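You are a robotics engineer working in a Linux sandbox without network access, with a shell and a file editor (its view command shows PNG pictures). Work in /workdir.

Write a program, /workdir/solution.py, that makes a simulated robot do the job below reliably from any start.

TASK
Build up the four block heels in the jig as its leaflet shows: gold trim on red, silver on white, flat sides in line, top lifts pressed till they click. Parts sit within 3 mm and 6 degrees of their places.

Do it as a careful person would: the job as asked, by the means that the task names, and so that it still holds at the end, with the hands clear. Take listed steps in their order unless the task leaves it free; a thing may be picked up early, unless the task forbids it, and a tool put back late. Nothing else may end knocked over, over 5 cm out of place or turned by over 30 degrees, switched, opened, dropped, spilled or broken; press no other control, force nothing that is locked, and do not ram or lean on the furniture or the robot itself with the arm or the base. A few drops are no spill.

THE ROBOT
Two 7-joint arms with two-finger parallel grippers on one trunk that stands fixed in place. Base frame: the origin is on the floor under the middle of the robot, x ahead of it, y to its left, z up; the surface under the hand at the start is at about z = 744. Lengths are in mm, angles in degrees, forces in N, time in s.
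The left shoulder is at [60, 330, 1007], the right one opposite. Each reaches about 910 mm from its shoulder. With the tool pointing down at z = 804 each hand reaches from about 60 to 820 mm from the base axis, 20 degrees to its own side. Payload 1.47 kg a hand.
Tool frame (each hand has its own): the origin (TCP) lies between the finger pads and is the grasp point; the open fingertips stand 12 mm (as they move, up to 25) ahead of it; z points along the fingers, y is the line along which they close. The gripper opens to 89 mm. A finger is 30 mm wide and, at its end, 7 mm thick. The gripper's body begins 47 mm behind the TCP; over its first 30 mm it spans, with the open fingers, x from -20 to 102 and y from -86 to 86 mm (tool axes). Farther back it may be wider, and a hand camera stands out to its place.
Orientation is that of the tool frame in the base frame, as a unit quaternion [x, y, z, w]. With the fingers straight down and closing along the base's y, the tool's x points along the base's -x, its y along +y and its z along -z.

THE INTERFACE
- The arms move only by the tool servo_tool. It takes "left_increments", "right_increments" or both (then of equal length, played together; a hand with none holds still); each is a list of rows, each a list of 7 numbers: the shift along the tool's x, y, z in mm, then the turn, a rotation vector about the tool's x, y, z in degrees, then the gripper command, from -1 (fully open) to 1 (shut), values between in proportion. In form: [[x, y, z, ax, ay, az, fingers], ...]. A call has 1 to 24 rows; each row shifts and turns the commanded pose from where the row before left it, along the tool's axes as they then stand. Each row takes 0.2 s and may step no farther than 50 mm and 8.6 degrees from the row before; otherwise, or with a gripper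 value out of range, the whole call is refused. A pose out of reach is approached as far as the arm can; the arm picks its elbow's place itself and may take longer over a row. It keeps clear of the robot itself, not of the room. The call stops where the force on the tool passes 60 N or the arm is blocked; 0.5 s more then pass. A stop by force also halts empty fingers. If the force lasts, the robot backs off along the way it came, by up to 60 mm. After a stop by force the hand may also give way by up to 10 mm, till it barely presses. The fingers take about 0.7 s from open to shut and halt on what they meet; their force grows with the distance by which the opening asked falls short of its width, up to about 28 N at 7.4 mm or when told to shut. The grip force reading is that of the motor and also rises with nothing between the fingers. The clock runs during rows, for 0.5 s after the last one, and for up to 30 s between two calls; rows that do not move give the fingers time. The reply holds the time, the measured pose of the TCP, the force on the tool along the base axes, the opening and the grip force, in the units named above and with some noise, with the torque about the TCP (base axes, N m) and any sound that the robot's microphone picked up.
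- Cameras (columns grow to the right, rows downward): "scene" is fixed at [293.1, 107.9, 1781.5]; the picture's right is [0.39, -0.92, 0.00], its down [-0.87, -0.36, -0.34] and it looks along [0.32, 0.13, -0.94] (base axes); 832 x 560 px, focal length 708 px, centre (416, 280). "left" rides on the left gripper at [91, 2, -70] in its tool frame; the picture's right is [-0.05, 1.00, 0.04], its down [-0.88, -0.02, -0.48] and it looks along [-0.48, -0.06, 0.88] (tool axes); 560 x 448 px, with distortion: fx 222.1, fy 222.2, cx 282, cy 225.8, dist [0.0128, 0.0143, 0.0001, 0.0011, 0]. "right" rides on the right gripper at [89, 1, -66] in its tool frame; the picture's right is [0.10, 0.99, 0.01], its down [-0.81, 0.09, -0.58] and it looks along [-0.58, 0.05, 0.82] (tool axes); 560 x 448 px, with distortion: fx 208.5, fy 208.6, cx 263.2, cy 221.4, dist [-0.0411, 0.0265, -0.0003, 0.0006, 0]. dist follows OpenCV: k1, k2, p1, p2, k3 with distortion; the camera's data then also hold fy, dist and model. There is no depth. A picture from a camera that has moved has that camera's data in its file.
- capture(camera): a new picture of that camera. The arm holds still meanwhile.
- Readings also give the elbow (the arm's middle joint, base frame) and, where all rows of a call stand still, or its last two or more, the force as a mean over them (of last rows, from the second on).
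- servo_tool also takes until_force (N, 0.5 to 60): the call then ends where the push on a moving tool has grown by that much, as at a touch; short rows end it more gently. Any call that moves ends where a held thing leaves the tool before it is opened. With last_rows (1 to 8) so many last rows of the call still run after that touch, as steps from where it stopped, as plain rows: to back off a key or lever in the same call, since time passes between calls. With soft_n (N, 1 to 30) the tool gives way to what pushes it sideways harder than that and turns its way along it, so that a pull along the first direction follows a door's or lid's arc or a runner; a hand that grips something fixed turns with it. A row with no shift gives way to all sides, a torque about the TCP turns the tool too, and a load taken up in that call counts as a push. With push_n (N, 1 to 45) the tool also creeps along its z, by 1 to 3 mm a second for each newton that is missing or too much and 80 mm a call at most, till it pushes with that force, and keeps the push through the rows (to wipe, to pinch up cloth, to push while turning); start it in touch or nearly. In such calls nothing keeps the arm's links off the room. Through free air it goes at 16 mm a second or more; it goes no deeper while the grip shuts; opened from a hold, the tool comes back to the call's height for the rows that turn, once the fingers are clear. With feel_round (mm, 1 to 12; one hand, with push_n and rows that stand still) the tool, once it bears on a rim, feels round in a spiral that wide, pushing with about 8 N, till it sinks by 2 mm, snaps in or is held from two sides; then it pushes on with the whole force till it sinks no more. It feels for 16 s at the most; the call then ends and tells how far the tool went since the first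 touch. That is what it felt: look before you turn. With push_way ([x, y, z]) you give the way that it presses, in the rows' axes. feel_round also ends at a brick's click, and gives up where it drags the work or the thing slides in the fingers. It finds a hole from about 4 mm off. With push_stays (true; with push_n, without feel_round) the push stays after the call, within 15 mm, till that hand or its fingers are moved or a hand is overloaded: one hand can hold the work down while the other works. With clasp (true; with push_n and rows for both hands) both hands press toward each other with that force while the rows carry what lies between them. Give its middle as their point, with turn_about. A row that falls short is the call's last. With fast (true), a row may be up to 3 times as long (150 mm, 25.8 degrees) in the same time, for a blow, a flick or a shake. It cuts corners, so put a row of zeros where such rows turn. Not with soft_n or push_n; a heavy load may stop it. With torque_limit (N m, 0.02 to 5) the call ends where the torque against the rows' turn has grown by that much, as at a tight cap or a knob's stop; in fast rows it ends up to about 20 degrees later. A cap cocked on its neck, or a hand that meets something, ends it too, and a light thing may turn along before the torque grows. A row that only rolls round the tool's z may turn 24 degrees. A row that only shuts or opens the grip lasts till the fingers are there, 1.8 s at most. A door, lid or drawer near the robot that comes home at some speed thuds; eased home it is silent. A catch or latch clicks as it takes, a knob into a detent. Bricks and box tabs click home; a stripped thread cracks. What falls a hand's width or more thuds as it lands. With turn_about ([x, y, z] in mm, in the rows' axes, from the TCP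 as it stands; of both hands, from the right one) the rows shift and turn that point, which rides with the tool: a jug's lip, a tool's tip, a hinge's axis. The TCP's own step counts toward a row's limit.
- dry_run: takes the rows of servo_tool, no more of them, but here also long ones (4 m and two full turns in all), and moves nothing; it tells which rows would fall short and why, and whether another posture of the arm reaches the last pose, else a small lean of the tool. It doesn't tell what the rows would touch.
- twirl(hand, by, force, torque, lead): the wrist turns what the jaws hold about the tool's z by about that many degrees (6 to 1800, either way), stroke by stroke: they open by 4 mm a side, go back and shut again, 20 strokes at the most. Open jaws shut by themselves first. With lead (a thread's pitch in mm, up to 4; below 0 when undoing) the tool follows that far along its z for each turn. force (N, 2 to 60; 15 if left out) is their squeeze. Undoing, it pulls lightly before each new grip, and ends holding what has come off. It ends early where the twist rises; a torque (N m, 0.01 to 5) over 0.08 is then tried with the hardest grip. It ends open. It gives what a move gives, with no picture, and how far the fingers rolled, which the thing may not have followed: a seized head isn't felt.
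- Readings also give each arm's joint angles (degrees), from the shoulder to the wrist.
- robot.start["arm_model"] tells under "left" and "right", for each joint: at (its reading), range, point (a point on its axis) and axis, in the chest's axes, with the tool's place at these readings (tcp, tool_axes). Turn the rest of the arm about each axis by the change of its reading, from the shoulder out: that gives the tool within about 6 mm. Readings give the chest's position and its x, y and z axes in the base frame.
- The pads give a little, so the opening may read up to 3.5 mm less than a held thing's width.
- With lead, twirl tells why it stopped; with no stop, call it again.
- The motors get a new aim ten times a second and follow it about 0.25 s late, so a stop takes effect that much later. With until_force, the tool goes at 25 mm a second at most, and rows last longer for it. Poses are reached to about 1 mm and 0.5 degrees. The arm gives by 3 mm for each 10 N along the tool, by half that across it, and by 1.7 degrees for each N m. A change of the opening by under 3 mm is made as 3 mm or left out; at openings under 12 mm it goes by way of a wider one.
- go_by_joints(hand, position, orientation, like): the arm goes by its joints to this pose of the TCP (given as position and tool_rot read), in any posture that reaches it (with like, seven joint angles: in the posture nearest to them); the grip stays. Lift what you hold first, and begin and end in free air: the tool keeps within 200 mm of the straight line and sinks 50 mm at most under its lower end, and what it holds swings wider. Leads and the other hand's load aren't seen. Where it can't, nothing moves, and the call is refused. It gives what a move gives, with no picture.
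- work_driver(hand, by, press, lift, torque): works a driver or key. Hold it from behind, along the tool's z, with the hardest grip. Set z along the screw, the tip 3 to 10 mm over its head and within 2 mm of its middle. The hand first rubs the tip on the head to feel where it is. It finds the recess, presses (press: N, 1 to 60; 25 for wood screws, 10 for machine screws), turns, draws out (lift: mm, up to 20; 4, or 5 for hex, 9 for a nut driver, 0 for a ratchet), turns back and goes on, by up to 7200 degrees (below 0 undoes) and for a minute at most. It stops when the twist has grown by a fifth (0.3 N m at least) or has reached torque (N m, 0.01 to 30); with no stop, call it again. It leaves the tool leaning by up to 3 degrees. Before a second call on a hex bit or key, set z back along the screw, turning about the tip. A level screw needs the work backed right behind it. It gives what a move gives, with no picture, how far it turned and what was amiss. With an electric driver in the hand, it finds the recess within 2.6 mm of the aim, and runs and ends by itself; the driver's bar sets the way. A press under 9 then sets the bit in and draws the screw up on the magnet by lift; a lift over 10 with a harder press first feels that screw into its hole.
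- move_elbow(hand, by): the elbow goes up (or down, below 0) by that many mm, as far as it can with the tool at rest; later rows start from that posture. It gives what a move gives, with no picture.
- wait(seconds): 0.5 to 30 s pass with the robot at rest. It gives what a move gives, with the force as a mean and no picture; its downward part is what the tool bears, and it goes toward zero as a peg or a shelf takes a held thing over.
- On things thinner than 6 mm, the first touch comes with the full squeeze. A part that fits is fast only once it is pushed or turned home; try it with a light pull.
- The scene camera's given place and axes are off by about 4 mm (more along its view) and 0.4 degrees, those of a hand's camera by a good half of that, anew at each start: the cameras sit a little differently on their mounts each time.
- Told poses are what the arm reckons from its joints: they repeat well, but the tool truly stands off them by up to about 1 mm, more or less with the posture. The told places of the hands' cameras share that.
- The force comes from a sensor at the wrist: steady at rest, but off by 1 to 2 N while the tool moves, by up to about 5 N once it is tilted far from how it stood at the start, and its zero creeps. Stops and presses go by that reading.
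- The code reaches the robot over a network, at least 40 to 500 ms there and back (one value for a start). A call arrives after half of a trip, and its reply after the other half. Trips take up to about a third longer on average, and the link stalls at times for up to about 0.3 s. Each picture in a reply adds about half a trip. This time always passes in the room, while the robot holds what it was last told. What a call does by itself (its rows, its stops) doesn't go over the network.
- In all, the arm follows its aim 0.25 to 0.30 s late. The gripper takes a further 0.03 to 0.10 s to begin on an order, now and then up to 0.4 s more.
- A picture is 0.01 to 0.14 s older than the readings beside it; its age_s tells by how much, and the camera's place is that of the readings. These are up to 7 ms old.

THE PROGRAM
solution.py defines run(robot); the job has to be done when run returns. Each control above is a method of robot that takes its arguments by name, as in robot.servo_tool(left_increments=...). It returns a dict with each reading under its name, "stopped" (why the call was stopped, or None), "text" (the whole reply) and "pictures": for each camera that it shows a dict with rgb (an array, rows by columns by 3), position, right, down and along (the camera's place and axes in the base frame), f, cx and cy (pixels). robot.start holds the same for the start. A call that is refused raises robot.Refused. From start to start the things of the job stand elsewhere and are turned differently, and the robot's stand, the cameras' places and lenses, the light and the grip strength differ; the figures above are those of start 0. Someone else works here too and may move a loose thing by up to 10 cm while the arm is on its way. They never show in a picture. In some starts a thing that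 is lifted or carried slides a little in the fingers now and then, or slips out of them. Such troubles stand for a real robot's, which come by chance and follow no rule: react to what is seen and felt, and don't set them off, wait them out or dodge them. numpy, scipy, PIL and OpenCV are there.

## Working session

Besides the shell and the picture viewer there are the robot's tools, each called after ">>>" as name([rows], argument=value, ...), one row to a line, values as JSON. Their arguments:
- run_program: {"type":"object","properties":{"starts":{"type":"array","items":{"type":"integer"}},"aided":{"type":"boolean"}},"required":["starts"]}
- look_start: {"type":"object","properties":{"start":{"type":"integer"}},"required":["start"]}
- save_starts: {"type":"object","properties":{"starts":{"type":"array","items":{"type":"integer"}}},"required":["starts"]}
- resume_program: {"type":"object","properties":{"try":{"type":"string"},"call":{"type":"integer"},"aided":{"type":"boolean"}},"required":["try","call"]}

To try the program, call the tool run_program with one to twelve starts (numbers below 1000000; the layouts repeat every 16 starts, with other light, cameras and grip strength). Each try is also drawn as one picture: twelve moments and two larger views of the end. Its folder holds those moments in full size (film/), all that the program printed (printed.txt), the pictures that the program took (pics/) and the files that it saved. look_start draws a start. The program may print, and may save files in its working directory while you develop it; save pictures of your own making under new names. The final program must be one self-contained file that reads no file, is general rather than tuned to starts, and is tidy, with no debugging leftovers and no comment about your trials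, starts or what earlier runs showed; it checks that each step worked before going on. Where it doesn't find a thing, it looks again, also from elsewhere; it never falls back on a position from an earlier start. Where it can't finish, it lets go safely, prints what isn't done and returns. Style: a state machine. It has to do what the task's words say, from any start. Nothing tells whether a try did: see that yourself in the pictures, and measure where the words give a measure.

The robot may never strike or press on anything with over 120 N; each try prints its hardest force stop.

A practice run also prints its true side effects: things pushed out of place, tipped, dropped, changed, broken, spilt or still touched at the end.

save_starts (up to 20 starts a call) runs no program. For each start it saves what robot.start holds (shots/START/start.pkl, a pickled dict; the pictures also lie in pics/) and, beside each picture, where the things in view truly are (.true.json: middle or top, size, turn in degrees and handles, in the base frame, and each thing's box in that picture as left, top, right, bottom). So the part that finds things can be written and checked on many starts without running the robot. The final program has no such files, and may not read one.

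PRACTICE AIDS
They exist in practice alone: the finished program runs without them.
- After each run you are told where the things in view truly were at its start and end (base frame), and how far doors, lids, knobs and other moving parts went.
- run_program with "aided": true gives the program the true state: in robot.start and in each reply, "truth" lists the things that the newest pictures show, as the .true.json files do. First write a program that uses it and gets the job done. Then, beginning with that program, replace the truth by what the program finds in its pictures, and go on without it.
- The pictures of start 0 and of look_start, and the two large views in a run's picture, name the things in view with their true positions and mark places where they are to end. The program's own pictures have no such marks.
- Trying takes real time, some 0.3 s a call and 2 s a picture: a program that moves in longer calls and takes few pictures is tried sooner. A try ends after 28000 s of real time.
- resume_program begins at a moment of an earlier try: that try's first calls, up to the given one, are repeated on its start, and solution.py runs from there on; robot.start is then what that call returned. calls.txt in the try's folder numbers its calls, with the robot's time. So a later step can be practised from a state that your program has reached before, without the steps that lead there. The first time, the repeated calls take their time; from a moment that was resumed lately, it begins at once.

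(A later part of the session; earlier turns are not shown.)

```bash
cd /workdir && ls -d dev/src_* src_* 2>/dev/null; for d in dev/src_052 src_052; do [ -d $d ] && diff -ru $d src; done | head -200
```

```text
src_019
src_023
src_026
src_032
src_034
src_038
src_039
src_046
src_050
src_052
diff -ru src_052/37_bench.py src/37_bench.py
--- src_052/37_bench.py	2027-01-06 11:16:20.742080822 +0000
+++ src/37_bench.py	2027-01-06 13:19:49.812173897 +0000
@@ -9,9 +9,9 @@
           "keeper": 1, "heel": 4, "tube": 4, "trim": 4, "lift": 4}
 BERTHS = 18, 12, 6
 TRIM_FOR = {"red": "gold", "white": "silver"}
-STEADY_TILTS = {"heel": (0, HEEL_SIDE_TILT, 180), "tube": (0, 90), "trim": (0, 90),
+STEADY_TILTS = {"heel": (0, HEEL_SIDE_TILT, 180), "tube": (0, 7, 90), "trim": (0, 90),
                 "lift": (90, 180)}
-ASKEW_TILTS = {"heel": range(10, 180, 20), "tube": (8, 25, 45, 65, 80), "trim": range(10, 90, 17),
+ASKEW_TILTS = {"heel": range(10, 180, 20), "tube": (20, 45, 65, 80), "trim": range(10, 90, 17),
                "lift": range(10, 180, 20)}
 # A flat side's distance from the bore, half length, widest turn, and change of colour at its foot.
 FLAT_SIDES = {"heel": (HEEL_FOOT, 18, 10, (0, 1, 0)),
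@@ -120,6 +120,13 @@
             raise Trouble("the jig is not in sight")
         self.set_jig(max(found)[1])
 
+    def calibrate_roughly(self, views, arm):
+        """Find the shift of an arm's camera on its mount with which the jig fits its views best."""
+        arm.errors[:], shifts = 0, offsets_within(8, 0.75)
+        scores = sum(edge_scores(view, *self.jig.body, -shifts @ view.pose[:3, :3].T)
+                     for view in views)
+        arm.errors[:3] = shifts[scores.argmax()]
+
     def calibrate(self, views, arms, height_leeway=12.0):
         """Fit the jig's place and size together with the errors of the arms and their cameras."""
         def sightings(values):
@@ -315,7 +322,23 @@
                 rest = shape.grounded(turn(Y * tilt) @ turn(Z * spin))
                 ways = np.arange(0, 360, step / math.sin(math.radians(tilt)) if askew else step)
                 poses += [upright((*spot[:2], floor), way) @ rest for way in ways]
-            yield self.match(kind, views, poses, 15, askew)
+            match = self.match(kind, views, poses, 15, askew)
+            if match and (kind != "tube" or self.stands_out(match[1], views)):
+                yield match
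+
+    def stands_out(self, thing, views):
+        """Whether a thing is still seen when the edges of the known things do not count."""
+        scores, screens = [], self.screens(thing)
+        for view in map(copy.copy, best_views(views, thing.place, 5)):
+            known = np.zeros_like(view.unhidden)
+            for shape, pose in screens:
+                others = [body for body in screens if body[0] is not shape]
+                edges = shape.edges[edge_pixels(view, shape, pose, others)[0]]
+                strokes = edges[:, :1] + shape.spacing * edges[:, 1:2] * [[-0.5], [0.5]]
+                cv2.polylines(known, np.int32(view.project(carry(pose, strokes)).round()), False, 1, 3)
+            view.edge_maps = np.where(known, np.uint8(128), view.edge_maps)
+            scores.append(edge_scores(view, *thing.body, np.zeros((1, 3)), screens))
+        return np.mean(scores) > 0.15
 
     def racked_tubes(self, racks):
         """The tubes as they stand in full racks."""
@@ -353,7 +376,7 @@
             matches = self.match_rounds(kind, views)
         found = list(filter(None, matches))
         for rank, spot in enumerate(spots if kind in ASKEW_TILTS else (), 1):
-            matches = list(filter(None, self.match_fallen(kind, views, spot)))
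+            matches = list(self.match_fallen(kind, views, spot))
             found += [(score - 0.02 * rank, thing) for score, thing in matches]
             if any(score > (SURE_SCORE + 0.06) * clarity(kind) for score, _ in matches):
                 break
diff -ru src_052/70_job.py src/70_job.py
--- src_052/70_job.py	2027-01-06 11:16:20.742159772 +0000
+++ src/70_job.py	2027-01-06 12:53:23.429265223 +0000
@@ -203,8 +203,10 @@
         for arm in reversed(self.hands.arms):
             point = min((place_of(bench.nest(k)) for k in (0.5, 2.5)),
                         key=lambda point: norm(point - arm.shoulder))
-            self.views += [self.hands.look(arm, point, 125, spin, lean)
-                           for spin, lean in ((-100, 0), (0, 30), (0, 0), (100, 0))]
+            views = [self.hands.look(arm, point, 125, spin, lean)
+                     for spin, lean in ((-100, 0), (0, 30), (0, 0), (100, 0))]
+            bench.calibrate_roughly(views, arm)
+            self.views += views
         bench.calibrate(self.views, self.hands.arms)
         return self.touch_jig
 
```

```bash
cd /workdir && cat src/00_head.py src/10_view.py src/15_hand.py src/20_shape.py
```

```text
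"""Build up four block heels in their jig, as its leaflet shows.

The order is: heels into the nests, keeper bar onto its pins, tubes into the
heels, trim plates over the tubes, top lifts pressed in till they click.
Lengths are in mm, angles in degrees, forces in N.  A pose is a 4 x 4 matrix.
"""
import contextlib
import copy
import dataclasses
import functools
import itertools
import math
import re

import cv2
import numpy as np
from scipy import ndimage
from scipy.spatial import ConvexHull
from scipy.spatial.transform import Rotation

X, Y, Z = np.eye(3)


class Trouble(Exception):
    """A step did not work out."""


# ------------------------------------------------------------------ poses

def unit(v):
    v = np.asarray(v, float)
    return v / np.maximum(np.linalg.norm(v, axis=-1, keepdims=True), 1e-9)


def norm(v):
    return float(np.linalg.norm(v))


def shift(x=0.0, y=0.0, z=0.0):
    pose = np.eye(4)
    pose[:3, 3] = x, y, z
    return pose


def turn(vector):
    """The pose that turns by a rotation vector."""
    pose = np.eye(4)
    pose[:3, :3] = cv2.Rodrigues(np.radians(np.asarray(vector, float)))[0]
    return pose


def turn_of(pose):
    return Rotation.from_matrix(pose[:3, :3]).as_rotvec(degrees=True)


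def inverse(pose):
    result = np.eye(4)
    result[:3, :3] = pose[:3, :3].T
    result[:3, 3] = -pose[:3, 3] @ pose[:3, :3]
    return result


def carry(pose, points):
    return np.asarray(points) @ pose[:3, :3].T + pose[:3, 3]


def place_of(pose):
    return pose[:3, 3]


def moved_to(pose, point):
    result = pose.copy()
    result[:3, 3] = point
    return result


def upright(point, yaw):
    return shift(*point) @ turn(Z * yaw)


def bearing(v):
    return math.degrees(math.atan2(v[1], v[0]))


def yaw_of(pose):
    return bearing(pose[:3, 0])


def angle_between(a, b):
    return math.degrees(math.acos(np.clip(unit(a) @ unit(b), -1, 1)))


def tilt_of(pose):
    return angle_between(pose[:3, 2], Z)


def wrap(angle):
    return (angle + 180) % 360 - 180


# --------------------------------------------------------------- pictures

DIRECTIONS = 8


def sample(image, pixels):
    """The image's values at an array of (column, row) places."""
    flat = np.asarray(pixels, np.float32).reshape(-1, 2)
    padded = np.zeros((-(-max(len(flat), 1) // 512) * 512, 2), np.float32)
    padded[:len(flat)] = flat
    values = cv2.remap(image, padded.reshape(-1, 512, 2), None, cv2.INTER_LINEAR,
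                       borderMode=cv2.BORDER_REPLICATE)
    values = values.reshape((len(padded),) + image.shape[2:])[:len(flat)]
    return values.reshape(np.shape(pixels)[:-1] + image.shape[2:])


def grown(image, cells):
    """The image with its high places widened, or narrowed if cells is below zero."""
    disc = cv2.getStructuringElement(cv2.MORPH_ELLIPSE, (2 * abs(int(cells)) + 1,) * 2)
    return cv2.dilate(image, disc) if cells > 0 else cv2.erode(image, disc)


def tint_of(rgb):
    """A colour without its brightness: the logarithms of green to red and of green to blue."""
    level = np.log(np.asarray(rgb, np.float32) + 4)
    return level[..., 1:2] - level[..., ::2]


class View:
    """A picture with its camera, corrected by the errors of its arm.

    The errors are the camera's shift and turn on its mount, and the hand's shift over the bench.
    """

    def __init__(self, picture, errors):
        self.rgb = cv2.GaussianBlur(np.ascontiguousarray(picture["rgb"], np.float32), (0, 0), 0.6)
        self.told = shift(*picture["position"])
        axes = np.column_stack([picture[name] for name in ("right", "down", "along")])
        self.told[:3, :3] = Rotation.from_matrix(axes).as_matrix()
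        self.errors = errors
        self.focal = np.array([picture["f"], picture.get("fy", picture["f"])])
        self.middle = np.array([picture["cx"], picture["cy"]])
        self.distortion = picture.get("dist", np.zeros(5))
        r2, (k1, k2) = np.arange(0, 5, 0.05), self.distortion[:2]
        self.lens_limit = r2[1 + 3 * k1 * r2 + 5 * k2 * r2 * r2 > 0.3].max()
        self.size = np.array(self.rgb.shape[1::-1])
        self.unhidden = np.ones(self.rgb.shape[:2], np.uint8)
        self.neutral = np.zeros(2, np.float32)
        self.tool = None

    @property
    def pose(self):
        mount = shift(*self.errors[:3]) @ turn(self.errors[3:6])
        return shift(*self.errors[6:]) @ self.told @ mount

    @property
    def eye(self):
        return place_of(self.pose)

    def distort(self, flat):
        k1, k2, p1, p2, k3 = self.distortion
        x, y = flat[..., 0], flat[..., 1]
        r2 = np.minimum(x * x + y * y, self.lens_limit)
        radial = 1 + r2 * (k1 + r2 * (k2 + r2 * k3))
        return np.stack([x * radial + 2 * p1 * x * y + p2 * (r2 + 2 * x * x),
                         y * radial + 2 * p2 * x * y + p1 * (r2 + 2 * y * y)], -1)

    def project(self, points):
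        local = carry(inverse(self.pose), points)
        flat = np.clip(local[..., :2] / np.maximum(local[..., 2:], 1e-3), -9, 9)
        return self.distort(flat) * self.focal + self.middle

    def shows(self, pixels, border=2):
        inside = np.all((pixels > border) & (pixels < self.size - 1 - border), -1)
        return inside & (sample(self.unhidden, pixels) > 0)

    def cover(self, clouds, grow):
        """The mask of what convex point clouds cover in the picture."""
        mask = np.zeros(self.unhidden.shape, np.uint8)
        for cloud in clouds:
            ahead = cloud[carry(inverse(self.pose), cloud)[:, 2] > 15]
            if len(ahead) > 2:
                hull = cv2.convexHull(np.round(16 * self.project(ahead)).astype(np.int32))
                cv2.fillConvexPoly(mask, hull, 1, shift=4)
        return grown(mask, grow) > 0

    def mask_hand(self, tool, gap):
        """Leave out what the hand hides, and take its grey fingers as the neutral colour."""
        fingers, body = ([carry(tool, box_points([box], 12)) for box in boxes]
                         for boxes in (finger_boxes(gap), body_boxes(gap)))
        self.tool = tool
        self.unhidden[self.cover(fingers, 1) | self.cover(body, 6)] = 0
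        self.neutral = tint_of(self.rgb[self.cover(fingers, -6)].mean(0)) - FINGER_TINT

    def halved(self):
        """The same view at half the size, where edges are broad and speckles are gone."""
        view = copy.copy(self)
        vars(view).pop("edge_maps", None)
        view.rgb, view.unhidden = cv2.pyrDown(self.rgb), self.unhidden[::2, ::2].copy()
        view.focal, view.middle, view.size = self.focal / 2, self.middle / 2, (self.size + 1) // 2
        return view

    @property
    def light(self):
        return cv2.transform(self.rgb, np.full((1, 3), 1 / 3))

    def edge_maps(self):
        """A map for each of some directions within a quarter turn.

        It is above 128 where the picture changes more along that direction than across it.
        """
        pixels, noise, maps = np.float32(np.indices(self.size).T), 4 + 0.1 * self.light, []
        for x, y, _ in circle(0.8, 0, corners=4 * DIRECTIONS)[:DIRECTIONS]:
            along, across = (
                np.linalg.norm(sample(self.rgb, pixels + step) - sample(self.rgb, pixels - step),
                               axis=-1) for step in np.float32([(x, y), (-y, x)]))
            maps.append(np.uint8(128.5 + 127 * (along - across) / (along + across + noise)))
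        return np.array(maps)

    @property
    def tint(self):
        return tint_of(cv2.GaussianBlur(self.rgb, (0, 0), 0.67)) - self.neutral

    @property
    def blueness(self):
        """Blue is above zero here; red, gold and wood are below it."""
        return -np.diff(self.tint)[..., 0]

    @property
    def greenness(self):
        return self.tint.sum(2) * (np.abs(self.blueness - 0.05) < 0.24)

    @property
    def wood(self):
        return (self.blueness < -0.19) & (np.abs(self.tint[..., 0] + 0.34) < 0.26)

    def mat_colour(self):
        """How green and how bright the bench mat is in this picture."""
        green, light = self.greenness[::4, ::4], self.light[::4, ::4]
        lit = (self.unhidden[::4, ::4] > 0) & (light > 45) & (light < 215)
        chosen = lit & (green >= np.percentile(green[lit], 70))
        return np.median(green[chosen]), np.median(light[chosen])

    @property
    def shade(self):
        """The logarithm of the brightness against the mat's."""
        return np.log((self.light + 8) / self.mat_colour[1])

    @property
    def blackness(self):
        """High where it is darker and less green than the mat."""
        green = np.clip(self.greenness / self.mat_colour[0], 0, 1)
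        return -np.maximum(self.shade, -0.8) - 0.7 * green

    def mat(self):
        """1 where the picture surely shows the bare mat."""
        (mat_green, mat_light), light = self.mat_colour, self.light
        green = ((self.greenness > max(0.5 * mat_green, 0.09)) & (light > 0.35 * mat_light)
                 & (self.rgb.max(2) < 245) & (self.unhidden > 0))
        weight = green.astype(np.float32) + 1e-3
        usual = cv2.blur(light * weight, (91, 91)) / cv2.blur(weight, (91, 91))
        patches = ndimage.label(green & (light > 0.45 * usual) & (light < 1.25 * usual))[0]
        return np.uint8((patches > 0) & (np.bincount(patches.ravel())[patches] > 500))


# --------------------------------------------------------- the hand's bulk

FULL_GAP = 88.8
FINGER_HALF_WIDTH = 15.0
FINGER_TINT = np.float32([0.0, 0.06])


def tip_reach(gap):
    """How far the fingertips stand ahead of the TCP at an opening."""
    return float(np.interp(gap, (0, 17, 33.6, 44.4, 55.7, 66.5, 78, FULL_GAP),
                           (25.0, 25.2, 24.7, 23.7, 22.1, 19.8, 16.6, 12.2)))


def finger_boxes(gap):
    """The (x, y, z) ranges that the fingers fill, in the tool's frame."""
    tip, pad = tip_reach(gap), gap / 2
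    one = [((-15.5, 15.5), (pad, pad + 7), (tip - 15, tip)),
           ((-16, 16), (pad, pad + 9.5), (tip - 42, tip - 15))]
    return one + [(x, (-y[1], -y[0]), z) for x, y, z in one]


def body_boxes(gap):
    tip, pad = tip_reach(gap), gap / 2
    one = [((-18, 18), (pad + 1, pad + 22), (tip - 58, tip - 40)),
           ((-18, 18), (pad + 5, min(pad + 50, 87)), (-88, tip - 56))]
    return one + [(x, (-y[1], -y[0]), z) for x, y, z in one] + [
        ((-22, 22), (-54, 54), (-77, -47)), ((-58, 34), (-58, 58), (-130, -77)),
        ((-44, 44), (-66, 66), (-165, -130))]


def box_points(boxes, spacing):
    """Points spread over the surfaces of boxes."""
    clouds = []
    for box in boxes:
        lines = [np.linspace(low, high, 2 + int((high - low) / spacing)) for low, high in box]
        cloud = np.stack(np.meshgrid(*lines), -1).reshape(-1, 3)
        clouds.append(cloud[np.any(np.isclose(cloud[:, :, None], box), (1, 2))])
    return np.vstack(clouds)


@functools.lru_cache(None)
def hand_points(gap, camera):
    """Points all over the hand, with its camera and the camera's stalk."""
    x, y, z = camera
    outrigger = [((x - 22, x + 24), (y - 22, y + 22), (z - 34, z + 14)),
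                 ((30, x + 20), (-16, 16), (-165, z - 20)), ((-46, 46), (-46, 46), (-240, -165))]
    return np.vstack([box_points(finger_boxes(gap), 6), box_points(body_boxes(gap)[:4], 15),
                      box_points(body_boxes(gap)[4:] + outrigger, 25)])


# ----------------------------------------------------------------- shapes

def circle(radius, z, x=0.0, y=0.0, corners=20):
    angles = np.arange(corners) * 2 * math.pi / corners
    return np.column_stack([x + radius * np.cos(angles), y + radius * np.sin(angles),
                            np.full(corners, z)])


def rectangle(x0, x1, y0, y1, z):
    return np.array([[x0, y0, z], [x1, y0, z], [x1, y1, z], [x0, y1, z]], float)


def d_outline(flat, corner, middle, side, back, z, corners=17):
    """A heel's outline round its bore: flat side toward -x, round back toward +x."""
    angles = np.linspace(-math.pi / 2, math.pi / 2, corners)
    arc = np.column_stack([middle + (back - middle) * np.cos(angles), side * np.sin(angles),
                           np.full(corners, z)])
    return np.vstack([[-flat, -corner, z], arc, [-flat, corner, z]])


class Shape:
    """Convex bodies and surface marks, with points along all of their edges."""

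    def __init__(self, spacing=2.5):
        self.spacing = spacing
        self.bodies, self.planes = [], []
        self.edges = np.zeros((0, 5, 3))

    def add_edge(self, a, b, one, other, widths=(99.0, 99.0)):
        """An edge between two faces, given by their normals and their widths."""
        count = max(1, round(norm(b - a) / self.spacing))
        rows = np.empty((count, 5, 3))
        rows[:, 0] = a + np.outer((np.arange(count) + 0.5) / count, b - a)
        sharp = one is other or one @ other < 0.7
        rows[:, 1:] = unit(b - a), one, other, (*widths, sharp)
        self.edges = np.concatenate([self.edges, rows])

    def add_body(self, low, high, edges=("low", "high", "side")):
        """The solid between two anticlockwise outlines."""
        self.bodies.append(np.vstack([low, high]))
        planes = ConvexHull(self.bodies[-1]).equations
        self.planes.append(np.unique(planes.round(4), axis=0))
        sides = unit(np.cross(np.roll(low, -1, 0) - low, high - low))
        height, width = high[0, 2] - low[0, 2], np.ptp(high[:, :2], axis=0).min()
        for i, side in enumerate(sides):
            j = (i + 1) % len(sides)
            if "low" in edges:
                self.add_edge(low[i], low[j], -Z, side, (width, height))
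            if "high" in edges:
                self.add_edge(high[i], high[j], Z, side, (width, height))
            if "side" in edges:
                self.add_edge(low[i], high[i], sides[i - 1], side, (width, width))
        return self

    def add_mark(self, outline, closed=True, width=99.0):
        """A line on a top face, so far from the next edge."""
        for a, b in zip(outline if closed else outline[:-1], np.roll(outline, -1, 0)):
            self.add_edge(a, b, Z, Z, (width, width))
        return self

    def scaled(self, scale):
        shape = Shape(self.spacing)
        shape.bodies = [body * scale for body in self.bodies]
        shape.planes = [planes * [1, 1, 1, scale] for planes in self.planes]
        shape.edges = self.edges * np.array([scale, 1, 1, 1, 1])[:, None]
        return shape

    @property
    def corners(self):
        return np.vstack(self.bodies)

    def grounded(self, pose):
        """The pose, turned as the given one, in which the shape touches down at the origin."""
        corners = carry(pose, self.corners)
        low, high = corners.min(0), corners.max(0)
        return shift(*-(low + high)[:2] / 2, -low[2]) @ pose

    def holds(self, points):
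        return np.any([(points @ planes[:, :3].T + planes[:, 3]).max(1) < 0
                       for planes in self.planes], 0)

    def exits(self, starts, ends, margin=0.0):
        """At what share of its length each line leaves the shape; 0 where it misses it."""
        shares = np.zeros(len(starts))
        for planes in self.planes:
            depth = starts @ planes[:, :3].T + planes[:, 3] - margin
            slope = (ends - starts) @ planes[:, :3].T
            slope[np.abs(slope) < 1e-9] = 1e-9
            enter = np.where(slope < 0, -depth / slope, 0).max(1, initial=0)
            leave = np.where(slope > 0, -depth / slope, 1).min(1, initial=1)
            shares = np.maximum(shares, leave * (enter < leave))
        return shares

    def hides(self, points, eye, margin=-0.15):
        return self.exits(points, eye, margin) > 0

    def edges_seen(self, eye, focal):
        """The indices of the edge points that show as edges from the eye."""
        points, _, one, other, facts = self.edges.transpose(1, 0, 2)
        sight = eye - points
        sight *= focal / (sight * sight).sum(1, keepdims=True)
        first = (one * sight).sum(1) * facts[:, 0]
        second = (other * sight).sum(1) * facts[:, 1]
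        outline = (first > 0) != (second > 0)
        crease = (facts[:, 2] > 0) & (np.minimum(first, second) > 2.5)
        seen = np.flatnonzero(outline | crease)
        return seen[~self.hides(points[seen], eye)]
```

```bash
cd /workdir && cat src/25_parts.py src/30_fit.py src/35_plan.py
```

```text
# ---------------------------------------- the kit's measures, before scaling

JIG_THICKNESS = 11.9
NEST_PITCH, NEST_HEIGHT = 69.87, 7.8
PIN_X, PIN_Y, PIN_HEIGHT = -33.13, 147.5, 19.0
LABEL_X = (-58.9, -45.2)
KEEPER_LENGTH, KEEPER_WIDTH, KEEPER_HEIGHT, KEEPER_FEET = 318.7, 17.3, 12.6, 3.4
HEEL_FOOT, HEEL_TOP, HEEL_HEIGHT, HEEL_BORE = 22.6, 16.75, 44.0, 4.45
HEEL_SIDE_TILT = 97.9
TUBE_RADIUS, TUBE_BORE, TUBE_LENGTH = 3.75, 1.8, 34.7
TRIM_RADIUS, TRIM_HEIGHT = 16.55, 7.9
LIFT_HEIGHT, LIFT_PIN, LIFT_TILT = 7.9, 11.4, 36.5
TUBE_RACK, LIFT_RACK = (31.4, 126.7, 19.1), (26.0, 223.5, 17.5)
TUBE_PITCH, TUBE_OVER_BENCH, TUBE_TOP = 31.1, 39.3, 51.0


def jig_shape():
    shape = Shape(spacing=4)
    shape.add_body(rectangle(-59.6, 47.5, -169.2, 169.2, -JIG_THICKNESS),
                   rectangle(-58.9, 46.8, -168.5, 168.5, 0), ["high"])
    for y in np.arange(-1.5, 2) * NEST_PITCH:
        shape.add_mark(rectangle(*LABEL_X, y - 21.35, y + 21.35, 0), closed=False)
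        inner, outer = (d_outline(12, r, 0, r, r - 0.3, NEST_HEIGHT, 9) for r in (25.2, 30.35))
        shape.add_mark(np.vstack([outer, inner[::-1]]) + Y * y)
    for y in (-PIN_Y, PIN_Y):
        shape.add_body(circle(3.65, 0, PIN_X, y), circle(3.65, PIN_HEIGHT - 1.5, PIN_X, y),
                       ["low", "side"])
        shape.add_mark(circle(2.3, PIN_HEIGHT, PIN_X, y, 10))
    return shape


def keeper_shape():
    shape = Shape(spacing=3)
    x, end, foot = KEEPER_WIDTH / 2, KEEPER_LENGTH / 2, 135.9
    for y0, y1, z, edges in ((-end, end, KEEPER_FEET, "high"), (-foot, foot, KEEPER_FEET, "low"),
                             (-end, -foot, 0, "low"), (foot, end, 0, "low")):
        shape.add_body(rectangle(-x, x, y0, y1, z), rectangle(-x, x, y0, y1, KEEPER_HEIGHT),
                       [edges])
    for y in (-PIN_Y, PIN_Y):
        shape.add_mark(circle(3.9, KEEPER_HEIGHT, 0, y))
    return shape


def heel_shape():
    foot = d_outline(22.75, 21.45, 0, HEEL_FOOT, 22.45, 0)
    top = d_outline(16.6, 15.9, 0, HEEL_TOP, HEEL_TOP, HEEL_HEIGHT)
    core = d_outline(13.9, 13.3, 0, 14.05, 14.05, HEEL_HEIGHT)
    shape = Shape().add_body(foot, top).add_mark(core, width=2.7)
    return shape.add_mark(circle(HEEL_BORE, HEEL_HEIGHT))


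def tube_shape():
    shape = Shape().add_body(circle(TUBE_RADIUS, 0), circle(TUBE_RADIUS, TUBE_LENGTH))
    return shape.add_mark(circle(TUBE_BORE, TUBE_LENGTH, corners=12))


def trim_shape():
    low, high = (d_outline(TRIM_RADIUS, 15.8, 0, TRIM_RADIUS, TRIM_RADIUS, z)
                 for z in (0, TRIM_HEIGHT))
    return Shape().add_body(low, high).add_mark(circle(4.95, TRIM_HEIGHT))


def lift_shape():
    low, high = (d_outline(16.5, 15.5, 0, 16.2, 16.2, z) for z in (0, LIFT_HEIGHT))
    pin = (circle(1.5, z, corners=12) for z in (-LIFT_PIN, 0))
    return Shape().add_body(low, high).add_body(*pin, [])


def rack_shape(width, length, height):
    low, high = (rectangle(-width / 2, width / 2, -length / 2, length / 2, z) for z in (0, height))
    return Shape(spacing=4).add_body(low, high, ["high"])


def bottle_shape():
    """A glue bottle; it is no part of the kit, and is not scaled with it."""
    foot, shoulder, neck, top = map(circle, (33, 33, 17.5, 17.5), (3, 122, 156.5, 180))
    shape = Shape(spacing=4).add_body(foot, shoulder, ["low", "side"])
    return shape.add_body(shoulder, neck, []).add_body(neck, top)


SHAPES = {"jig": jig_shape(), "bottle": bottle_shape(), "tube rack": rack_shape(*TUBE_RACK),
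          "lift rack": rack_shape(*LIFT_RACK), "heel": heel_shape(), "keeper": keeper_shape(),
          "tube": tube_shape(), "trim": trim_shape(), "lift": lift_shape()}
HEIGHTS = {"heel": HEEL_HEIGHT, "keeper": KEEPER_HEIGHT, "tube": TUBE_LENGTH,
           "trim": TRIM_HEIGHT, "lift": LIFT_HEIGHT}


class Thing:
    """A part or a fixture, where it was last seen."""

    def __init__(self, kind, scale, pose, colour=None):
        self.kind, self.pose, self.colour = kind, pose, colour
        self.shape = SHAPES[kind].scaled(1 if kind == "bottle" else scale)

    @property
    def place(self):
        return place_of(self.pose)

    @property
    def corners(self):
        return carry(self.pose, self.shape.corners)

    @property
    def body(self):
        return self.shape, self.pose


# ---------------------------------------------- fitting shapes to pictures

def edge_pixels(view, shape, pose, screens=()):
    """A shape's visible edge points: their indices, pixels and normals in the picture."""
    eye = view.eye
    seen = shape.edges_seen(carry(inverse(pose), eye), view.focal[0])
    points = carry(pose, shape.edges[seen, 0])
    pixels = view.project(points)
    run = view.project(points + shape.edges[seen, 1] @ pose[:3, :3].T) - pixels
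    keep = view.shows(pixels)
    keep &= np.linalg.norm(run, axis=1) > 0.3 * view.focal[0] / norm(place_of(pose) - eye)
    for other, other_pose in screens:
        back = inverse(other_pose)
        keep &= ~other.hides(carry(back, points), carry(back, eye), margin=0.8)
    return seen[keep], pixels[keep], unit(run[keep, ::-1] * [1, -1])


def find_edges(view, pixels, normals, reach):
    """How far along its normal each point's edge lies, and how clear that edge is."""
    offsets = np.arange(-reach - 1.5, reach + 1.6, 0.5)
    line = pixels[:, None] + offsets[:, None] * normals[:, None]
    along = (normals[:, ::-1] * [1, -1])[:, None]
    profile = sum(sample(view.rgb, line + k * along) for k in (-1, 0, 1)) / 3
    slope = np.linalg.norm(profile[:, 2:] - profile[:, :-2], axis=2)
    before, here, after = slope[:, :-2], slope[:, 1:-1], slope[:, 2:]
    offsets = offsets[2:-2]
    merit = np.sqrt(here) * np.exp(-0.5 * (offsets / reach) ** 2)
    merit *= (here >= before) & (here > after)
    rows, best = np.arange(len(pixels)), merit.argmax(1)
    before, here, after = before[rows, best], here[rows, best], after[rows, best]
    fine = 0.25 * (after - before) / np.maximum(2 * here - before - after, 1e-6)
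    clearness = np.clip((here - 3) / 9, 0, 1) * (merit[rows, best] > 0)
    return offsets[best] + np.clip(fine, -0.5, 0.5), clearness


def adjust(sightings, values, leeway, reaches=(5, 3, 2, 2), screens=()):
    """Adjust values till the shapes' edges lie on the pictures' edges.

    sightings(values) lists (view, shape, pose); leeway tells how far each value may be
    off.  Returns the values, and for each sighting the share of its edges that matched.
    """
    first, leeway = np.array(values, float), np.asarray(leeway, float)
    values, shares = first.copy(), []
    for reach in reaches:
        matches = []
        for view, shape, pose in sightings(values):
            seen, pixels, normals = edge_pixels(view, shape, pose, screens)
            matches.append((seen, pixels, normals, *find_edges(view, pixels, normals, reach)))

        def travel(trial):
            return np.concatenate([
                ((view.project(carry(pose, shape.edges[seen, 0])) - pixels) * normals).sum(1)
                for (view, shape, pose), (seen, pixels, normals, _, _)
                in zip(sightings(trial), matches)])

        slopes = np.column_stack([travel(values + step) / 1e-5 for step in np.diag(leeway) * 1e-5])
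        wanted = np.concatenate([match[3] for match in matches])
        clearness = np.concatenate([match[4] for match in matches])
        step = np.zeros(len(values))
        for width in np.geomspace(reach, 0.25 * reach, 5):
            weights = clearness / (1 + ((wanted - slopes @ step) / width) ** 2) ** 2
            step = np.linalg.solve((slopes.T * weights) @ slopes + np.eye(len(values)),
                                   slopes.T @ (weights * wanted) - (values - first) / leeway)
        values += step * leeway
        matched = (np.abs(wanted - slopes @ step) < 1.0) * np.minimum(2 * clearness, 1)
        ends = np.cumsum([len(match[0]) for match in matches])[:-1]
        shares = [part.mean() if len(part) > 7 else np.nan for part in np.split(matched, ends)]
    sightings(values)
    return values, np.array(shares)


def edge_scores(view, shape, pose, offsets, screens=()):
    """How much edge the picture has along a shape's edges, for each offset of the shape."""
    _, pixels, normals = edge_pixels(view, shape, pose, screens)
    moves = view.project(place_of(pose) + offsets) - view.project(place_of(pose))
    places = np.clip(np.float32(pixels) + np.float32(moves[:, None]), 0, np.float32(view.size - 1))
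    angles = np.round(np.arctan2(normals[:, 1], normals[:, 0]) * 2 * DIRECTIONS / math.pi)
    quarters, ways = np.divmod(angles, DIRECTIONS)
    places[..., 1] += ways * view.size[1]
    strengths = np.float32(sample(view.edge_maps.reshape(-1, view.size[0]), places)) - 128
    return strengths @ np.float32(1 - quarters % 2 * 2) / 127 / (len(pixels) + 5)


def refit(views, shape, pose, leeway, reaches=(4, 3, 2, 2), screens=(), axes=np.eye(4)):
    """A shape's pose fitted to pictures, and the share of its edges that matched.

    leeway holds three shifts and three turns, along and about the given axes.
    """
    frame = moved_to(axes, place_of(pose))

    def posed(values):
        return frame @ shift(*values[:3]) @ turn(values[3:]) @ inverse(frame) @ pose

    values, shares = adjust(lambda trial: [(view, shape, posed(trial)) for view in views],
                            np.zeros(6), leeway, reaches, screens)
    shares = shares[np.isfinite(shares)]
    return posed(values), float(shares.mean()) if len(shares) else 0.0


def search(views, shape, poses, offsets, screens=()):
    """The poses, each at its best offset and with its score, the best first."""
    found = []
    for pose in poses:
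        scores = np.mean([edge_scores(view, shape, pose, offsets, screens) for view in views], 0)
        found.append((scores.max(), shift(*offsets[scores.argmax()]) @ pose))
    return sorted(found, key=lambda item: -item[0])


def dark_spot(view, point, radius):
    """Where a hole lies near a point and level with it, and how dark it is against its rim."""
    spots = point + offsets_within(3.5, 0.15)
    patterns = offsets_within(0.8 * radius, radius / 4), circle(radius + 1.1, 0)
    inside, rim = (np.log(sample(view.light, view.project(spots[:, None] + pattern)) + 25)
                   for pattern in patterns)
    best = (rim.mean(1) - inside.mean(1)).argmax()
    return spots[best], np.percentile(rim[best], 15) - np.percentile(inside[best], 15)


# ------------------------------------------------- the bench seen from above

BENCH_LOW, BENCH_HIGH = np.array([180, -640]), np.array([1000, 920])
ROUGH_LEVEL, TALLEST, BOTTLE_HEIGHT, CAP_HEIGHT = 744.0, 250, 190, 155


def level_grid(low, high, cell, z):
    xs, ys = (np.arange(a, b, cell) for a, b in zip(low[:2], high[:2]))
    return np.stack(np.meshgrid(xs, ys, z, indexing="ij"), -1)[:, :, 0]


def offsets_within(reach, step):
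    grid = level_grid((-reach, -reach), (reach + step / 2,) * 2, step, 0.0).reshape(-1, 3)
    return grid[np.linalg.norm(grid, axis=1) < reach + step / 2]


def coarseness(view, points):
    """How coarsely a view shows level things at the points; infinite where it does not."""
    sight = view.eye - points
    return np.where(view.shows(view.project(points), 8),
                    (sight * sight).sum(-1) / np.maximum(sight[..., 2], 1), np.inf)


def best_views(views, point, count):
    """The views that show a point best, but none that is much coarser than the second best."""
    ranks = np.array([coarseness(view, point) for view in views])
    order = np.argsort(ranks)[:count]
    return [views[k] for k in order if ranks[k] < 1.8 * ranks[order[:2]].max()]


def blend(views, grid, layer, sieve=np.asarray):
    """A picture layer laid over a grid and sieved: the median of each cell's three best views."""
    ranks = np.full((3,) + grid.shape[:2], np.inf, np.float32)
    values = np.zeros_like(ranks)
    for view in views:
        rank = coarseness(view, grid)
        value = sieve(sample(np.float32(layer(view)), view.project(grid)))
        for kept_rank, kept_value in zip(ranks, values):
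            better = rank < kept_rank
            kept_rank[better], rank[better] = rank[better], kept_rank[better]
            kept_value[better], value[better] = value[better], kept_value[better]
    return np.median(np.where(np.isfinite(ranks), values, values[0]), 0)


def ring(image, radius):
    """Twelve values from a ring round each cell, the lowest first."""
    steps = np.round(circle(radius, 0, corners=12)[:, :2]).astype(int)
    return np.sort([np.roll(image, step, (0, 1)) for step in steps], 0)


def holes(shade):
    """How much each cell of 2 mm looks like the hole in a heel or a trim plate."""
    shade = cv2.blur(shade, (3, 3))
    return ring(shade, 5)[1] - shade


def blots(blackness):
    """How much each cell of 2 mm looks like the middle of a top lift."""
    blackness = cv2.blur(blackness, (3, 3))
    return np.minimum(ring(blackness, 4)[1], blackness) - ring(blackness, 14)[7]


def peaks(score, apart, count, least):
    """The grid indices of the highest peaks that lie some cells apart."""
    score, found = score.copy(), []
    while len(found) < count and score.max() > least:
        row, column = np.unravel_index(score.argmax(), score.shape)
        found.append((row, column))
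        cv2.circle(score, (int(column), int(row)), round(apart), least, -1)
    return found


def oblongs(image, grid, length, width, count):
    """The poses of the oblongs (long along y) that stand out most from their surroundings."""
    cell = grid[1, 0, 0] - grid[0, 0, 0]
    span = np.arange(-round(0.62 * length / cell), round(0.62 * length / cell) + 1) * cell
    offsets = np.stack(np.meshgrid(span, span, 0, indexing="ij"), -1)[:, :, 0]
    best, turns = np.zeros((2,) + image.shape, np.float32)
    for yaw in range(-90, 90, 2):
        outside = (np.abs(carry(turn(-Z * yaw), offsets))[..., :2] - (width / 2, length / 2)).max(2)
        inner, rim = np.clip(0.5 - outside / cell, 0, 1), 1.0 * (np.abs(outside - 14) < 10)
        score = cv2.filter2D(image, -1, inner / inner.sum() - rim / rim.sum(),
                             borderType=cv2.BORDER_REPLICATE)
        turns[score > best], best = yaw, np.maximum(best, score)
    return [upright(grid[at], turns[at]) for at in peaks(best, 0.4 * length / cell, count, 0.2)]


def cells_of(points):
    """The indices of points in a map of the bench with cells of a millimetre."""
    cells = np.clip(np.round(points[..., :2]), BENCH_LOW, BENCH_HIGH - 1) - BENCH_LOW
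    return tuple(np.moveaxis(cells.astype(int), -1, 0))


def heights_of(things, level):
    """A map of how high the things stand above the bench."""
    heights = np.zeros(BENCH_HIGH - BENCH_LOW, np.uint8)
    for thing in things:
        corners = thing.corners
        feet = level_grid(np.floor(corners.min(0)), corners.max(0), 1, level).reshape(-1, 3)
        tops = thing.shape.exits(*(carry(inverse(thing.pose), feet + Z * z) for z in (0, TALLEST)))
        heights[cells_of(feet)] = np.maximum(heights[cells_of(feet)], np.round(tops * TALLEST))
    return heights


class Relief:
    """What stands on the bench, for telling how much room the hand has."""

    MARGINS = np.array([-1, 0, 1, 2, 3, 5, 8, 12, 18, 26, 36])

    def __init__(self, heights, level):
        self.level = level
        layers = itertools.accumulate(np.diff(self.MARGINS[1:]), grown, initial=heights)
        self.layers = np.stack(list(layers), -1)

    def room(self, points):
        """How far a cloud of points is from anything as high as they are; -1 if inside it."""
        free = self.layers[cells_of(points)] < points[..., 2:] - self.level
        return self.MARGINS[free.all(-2).sum(-1)]
```

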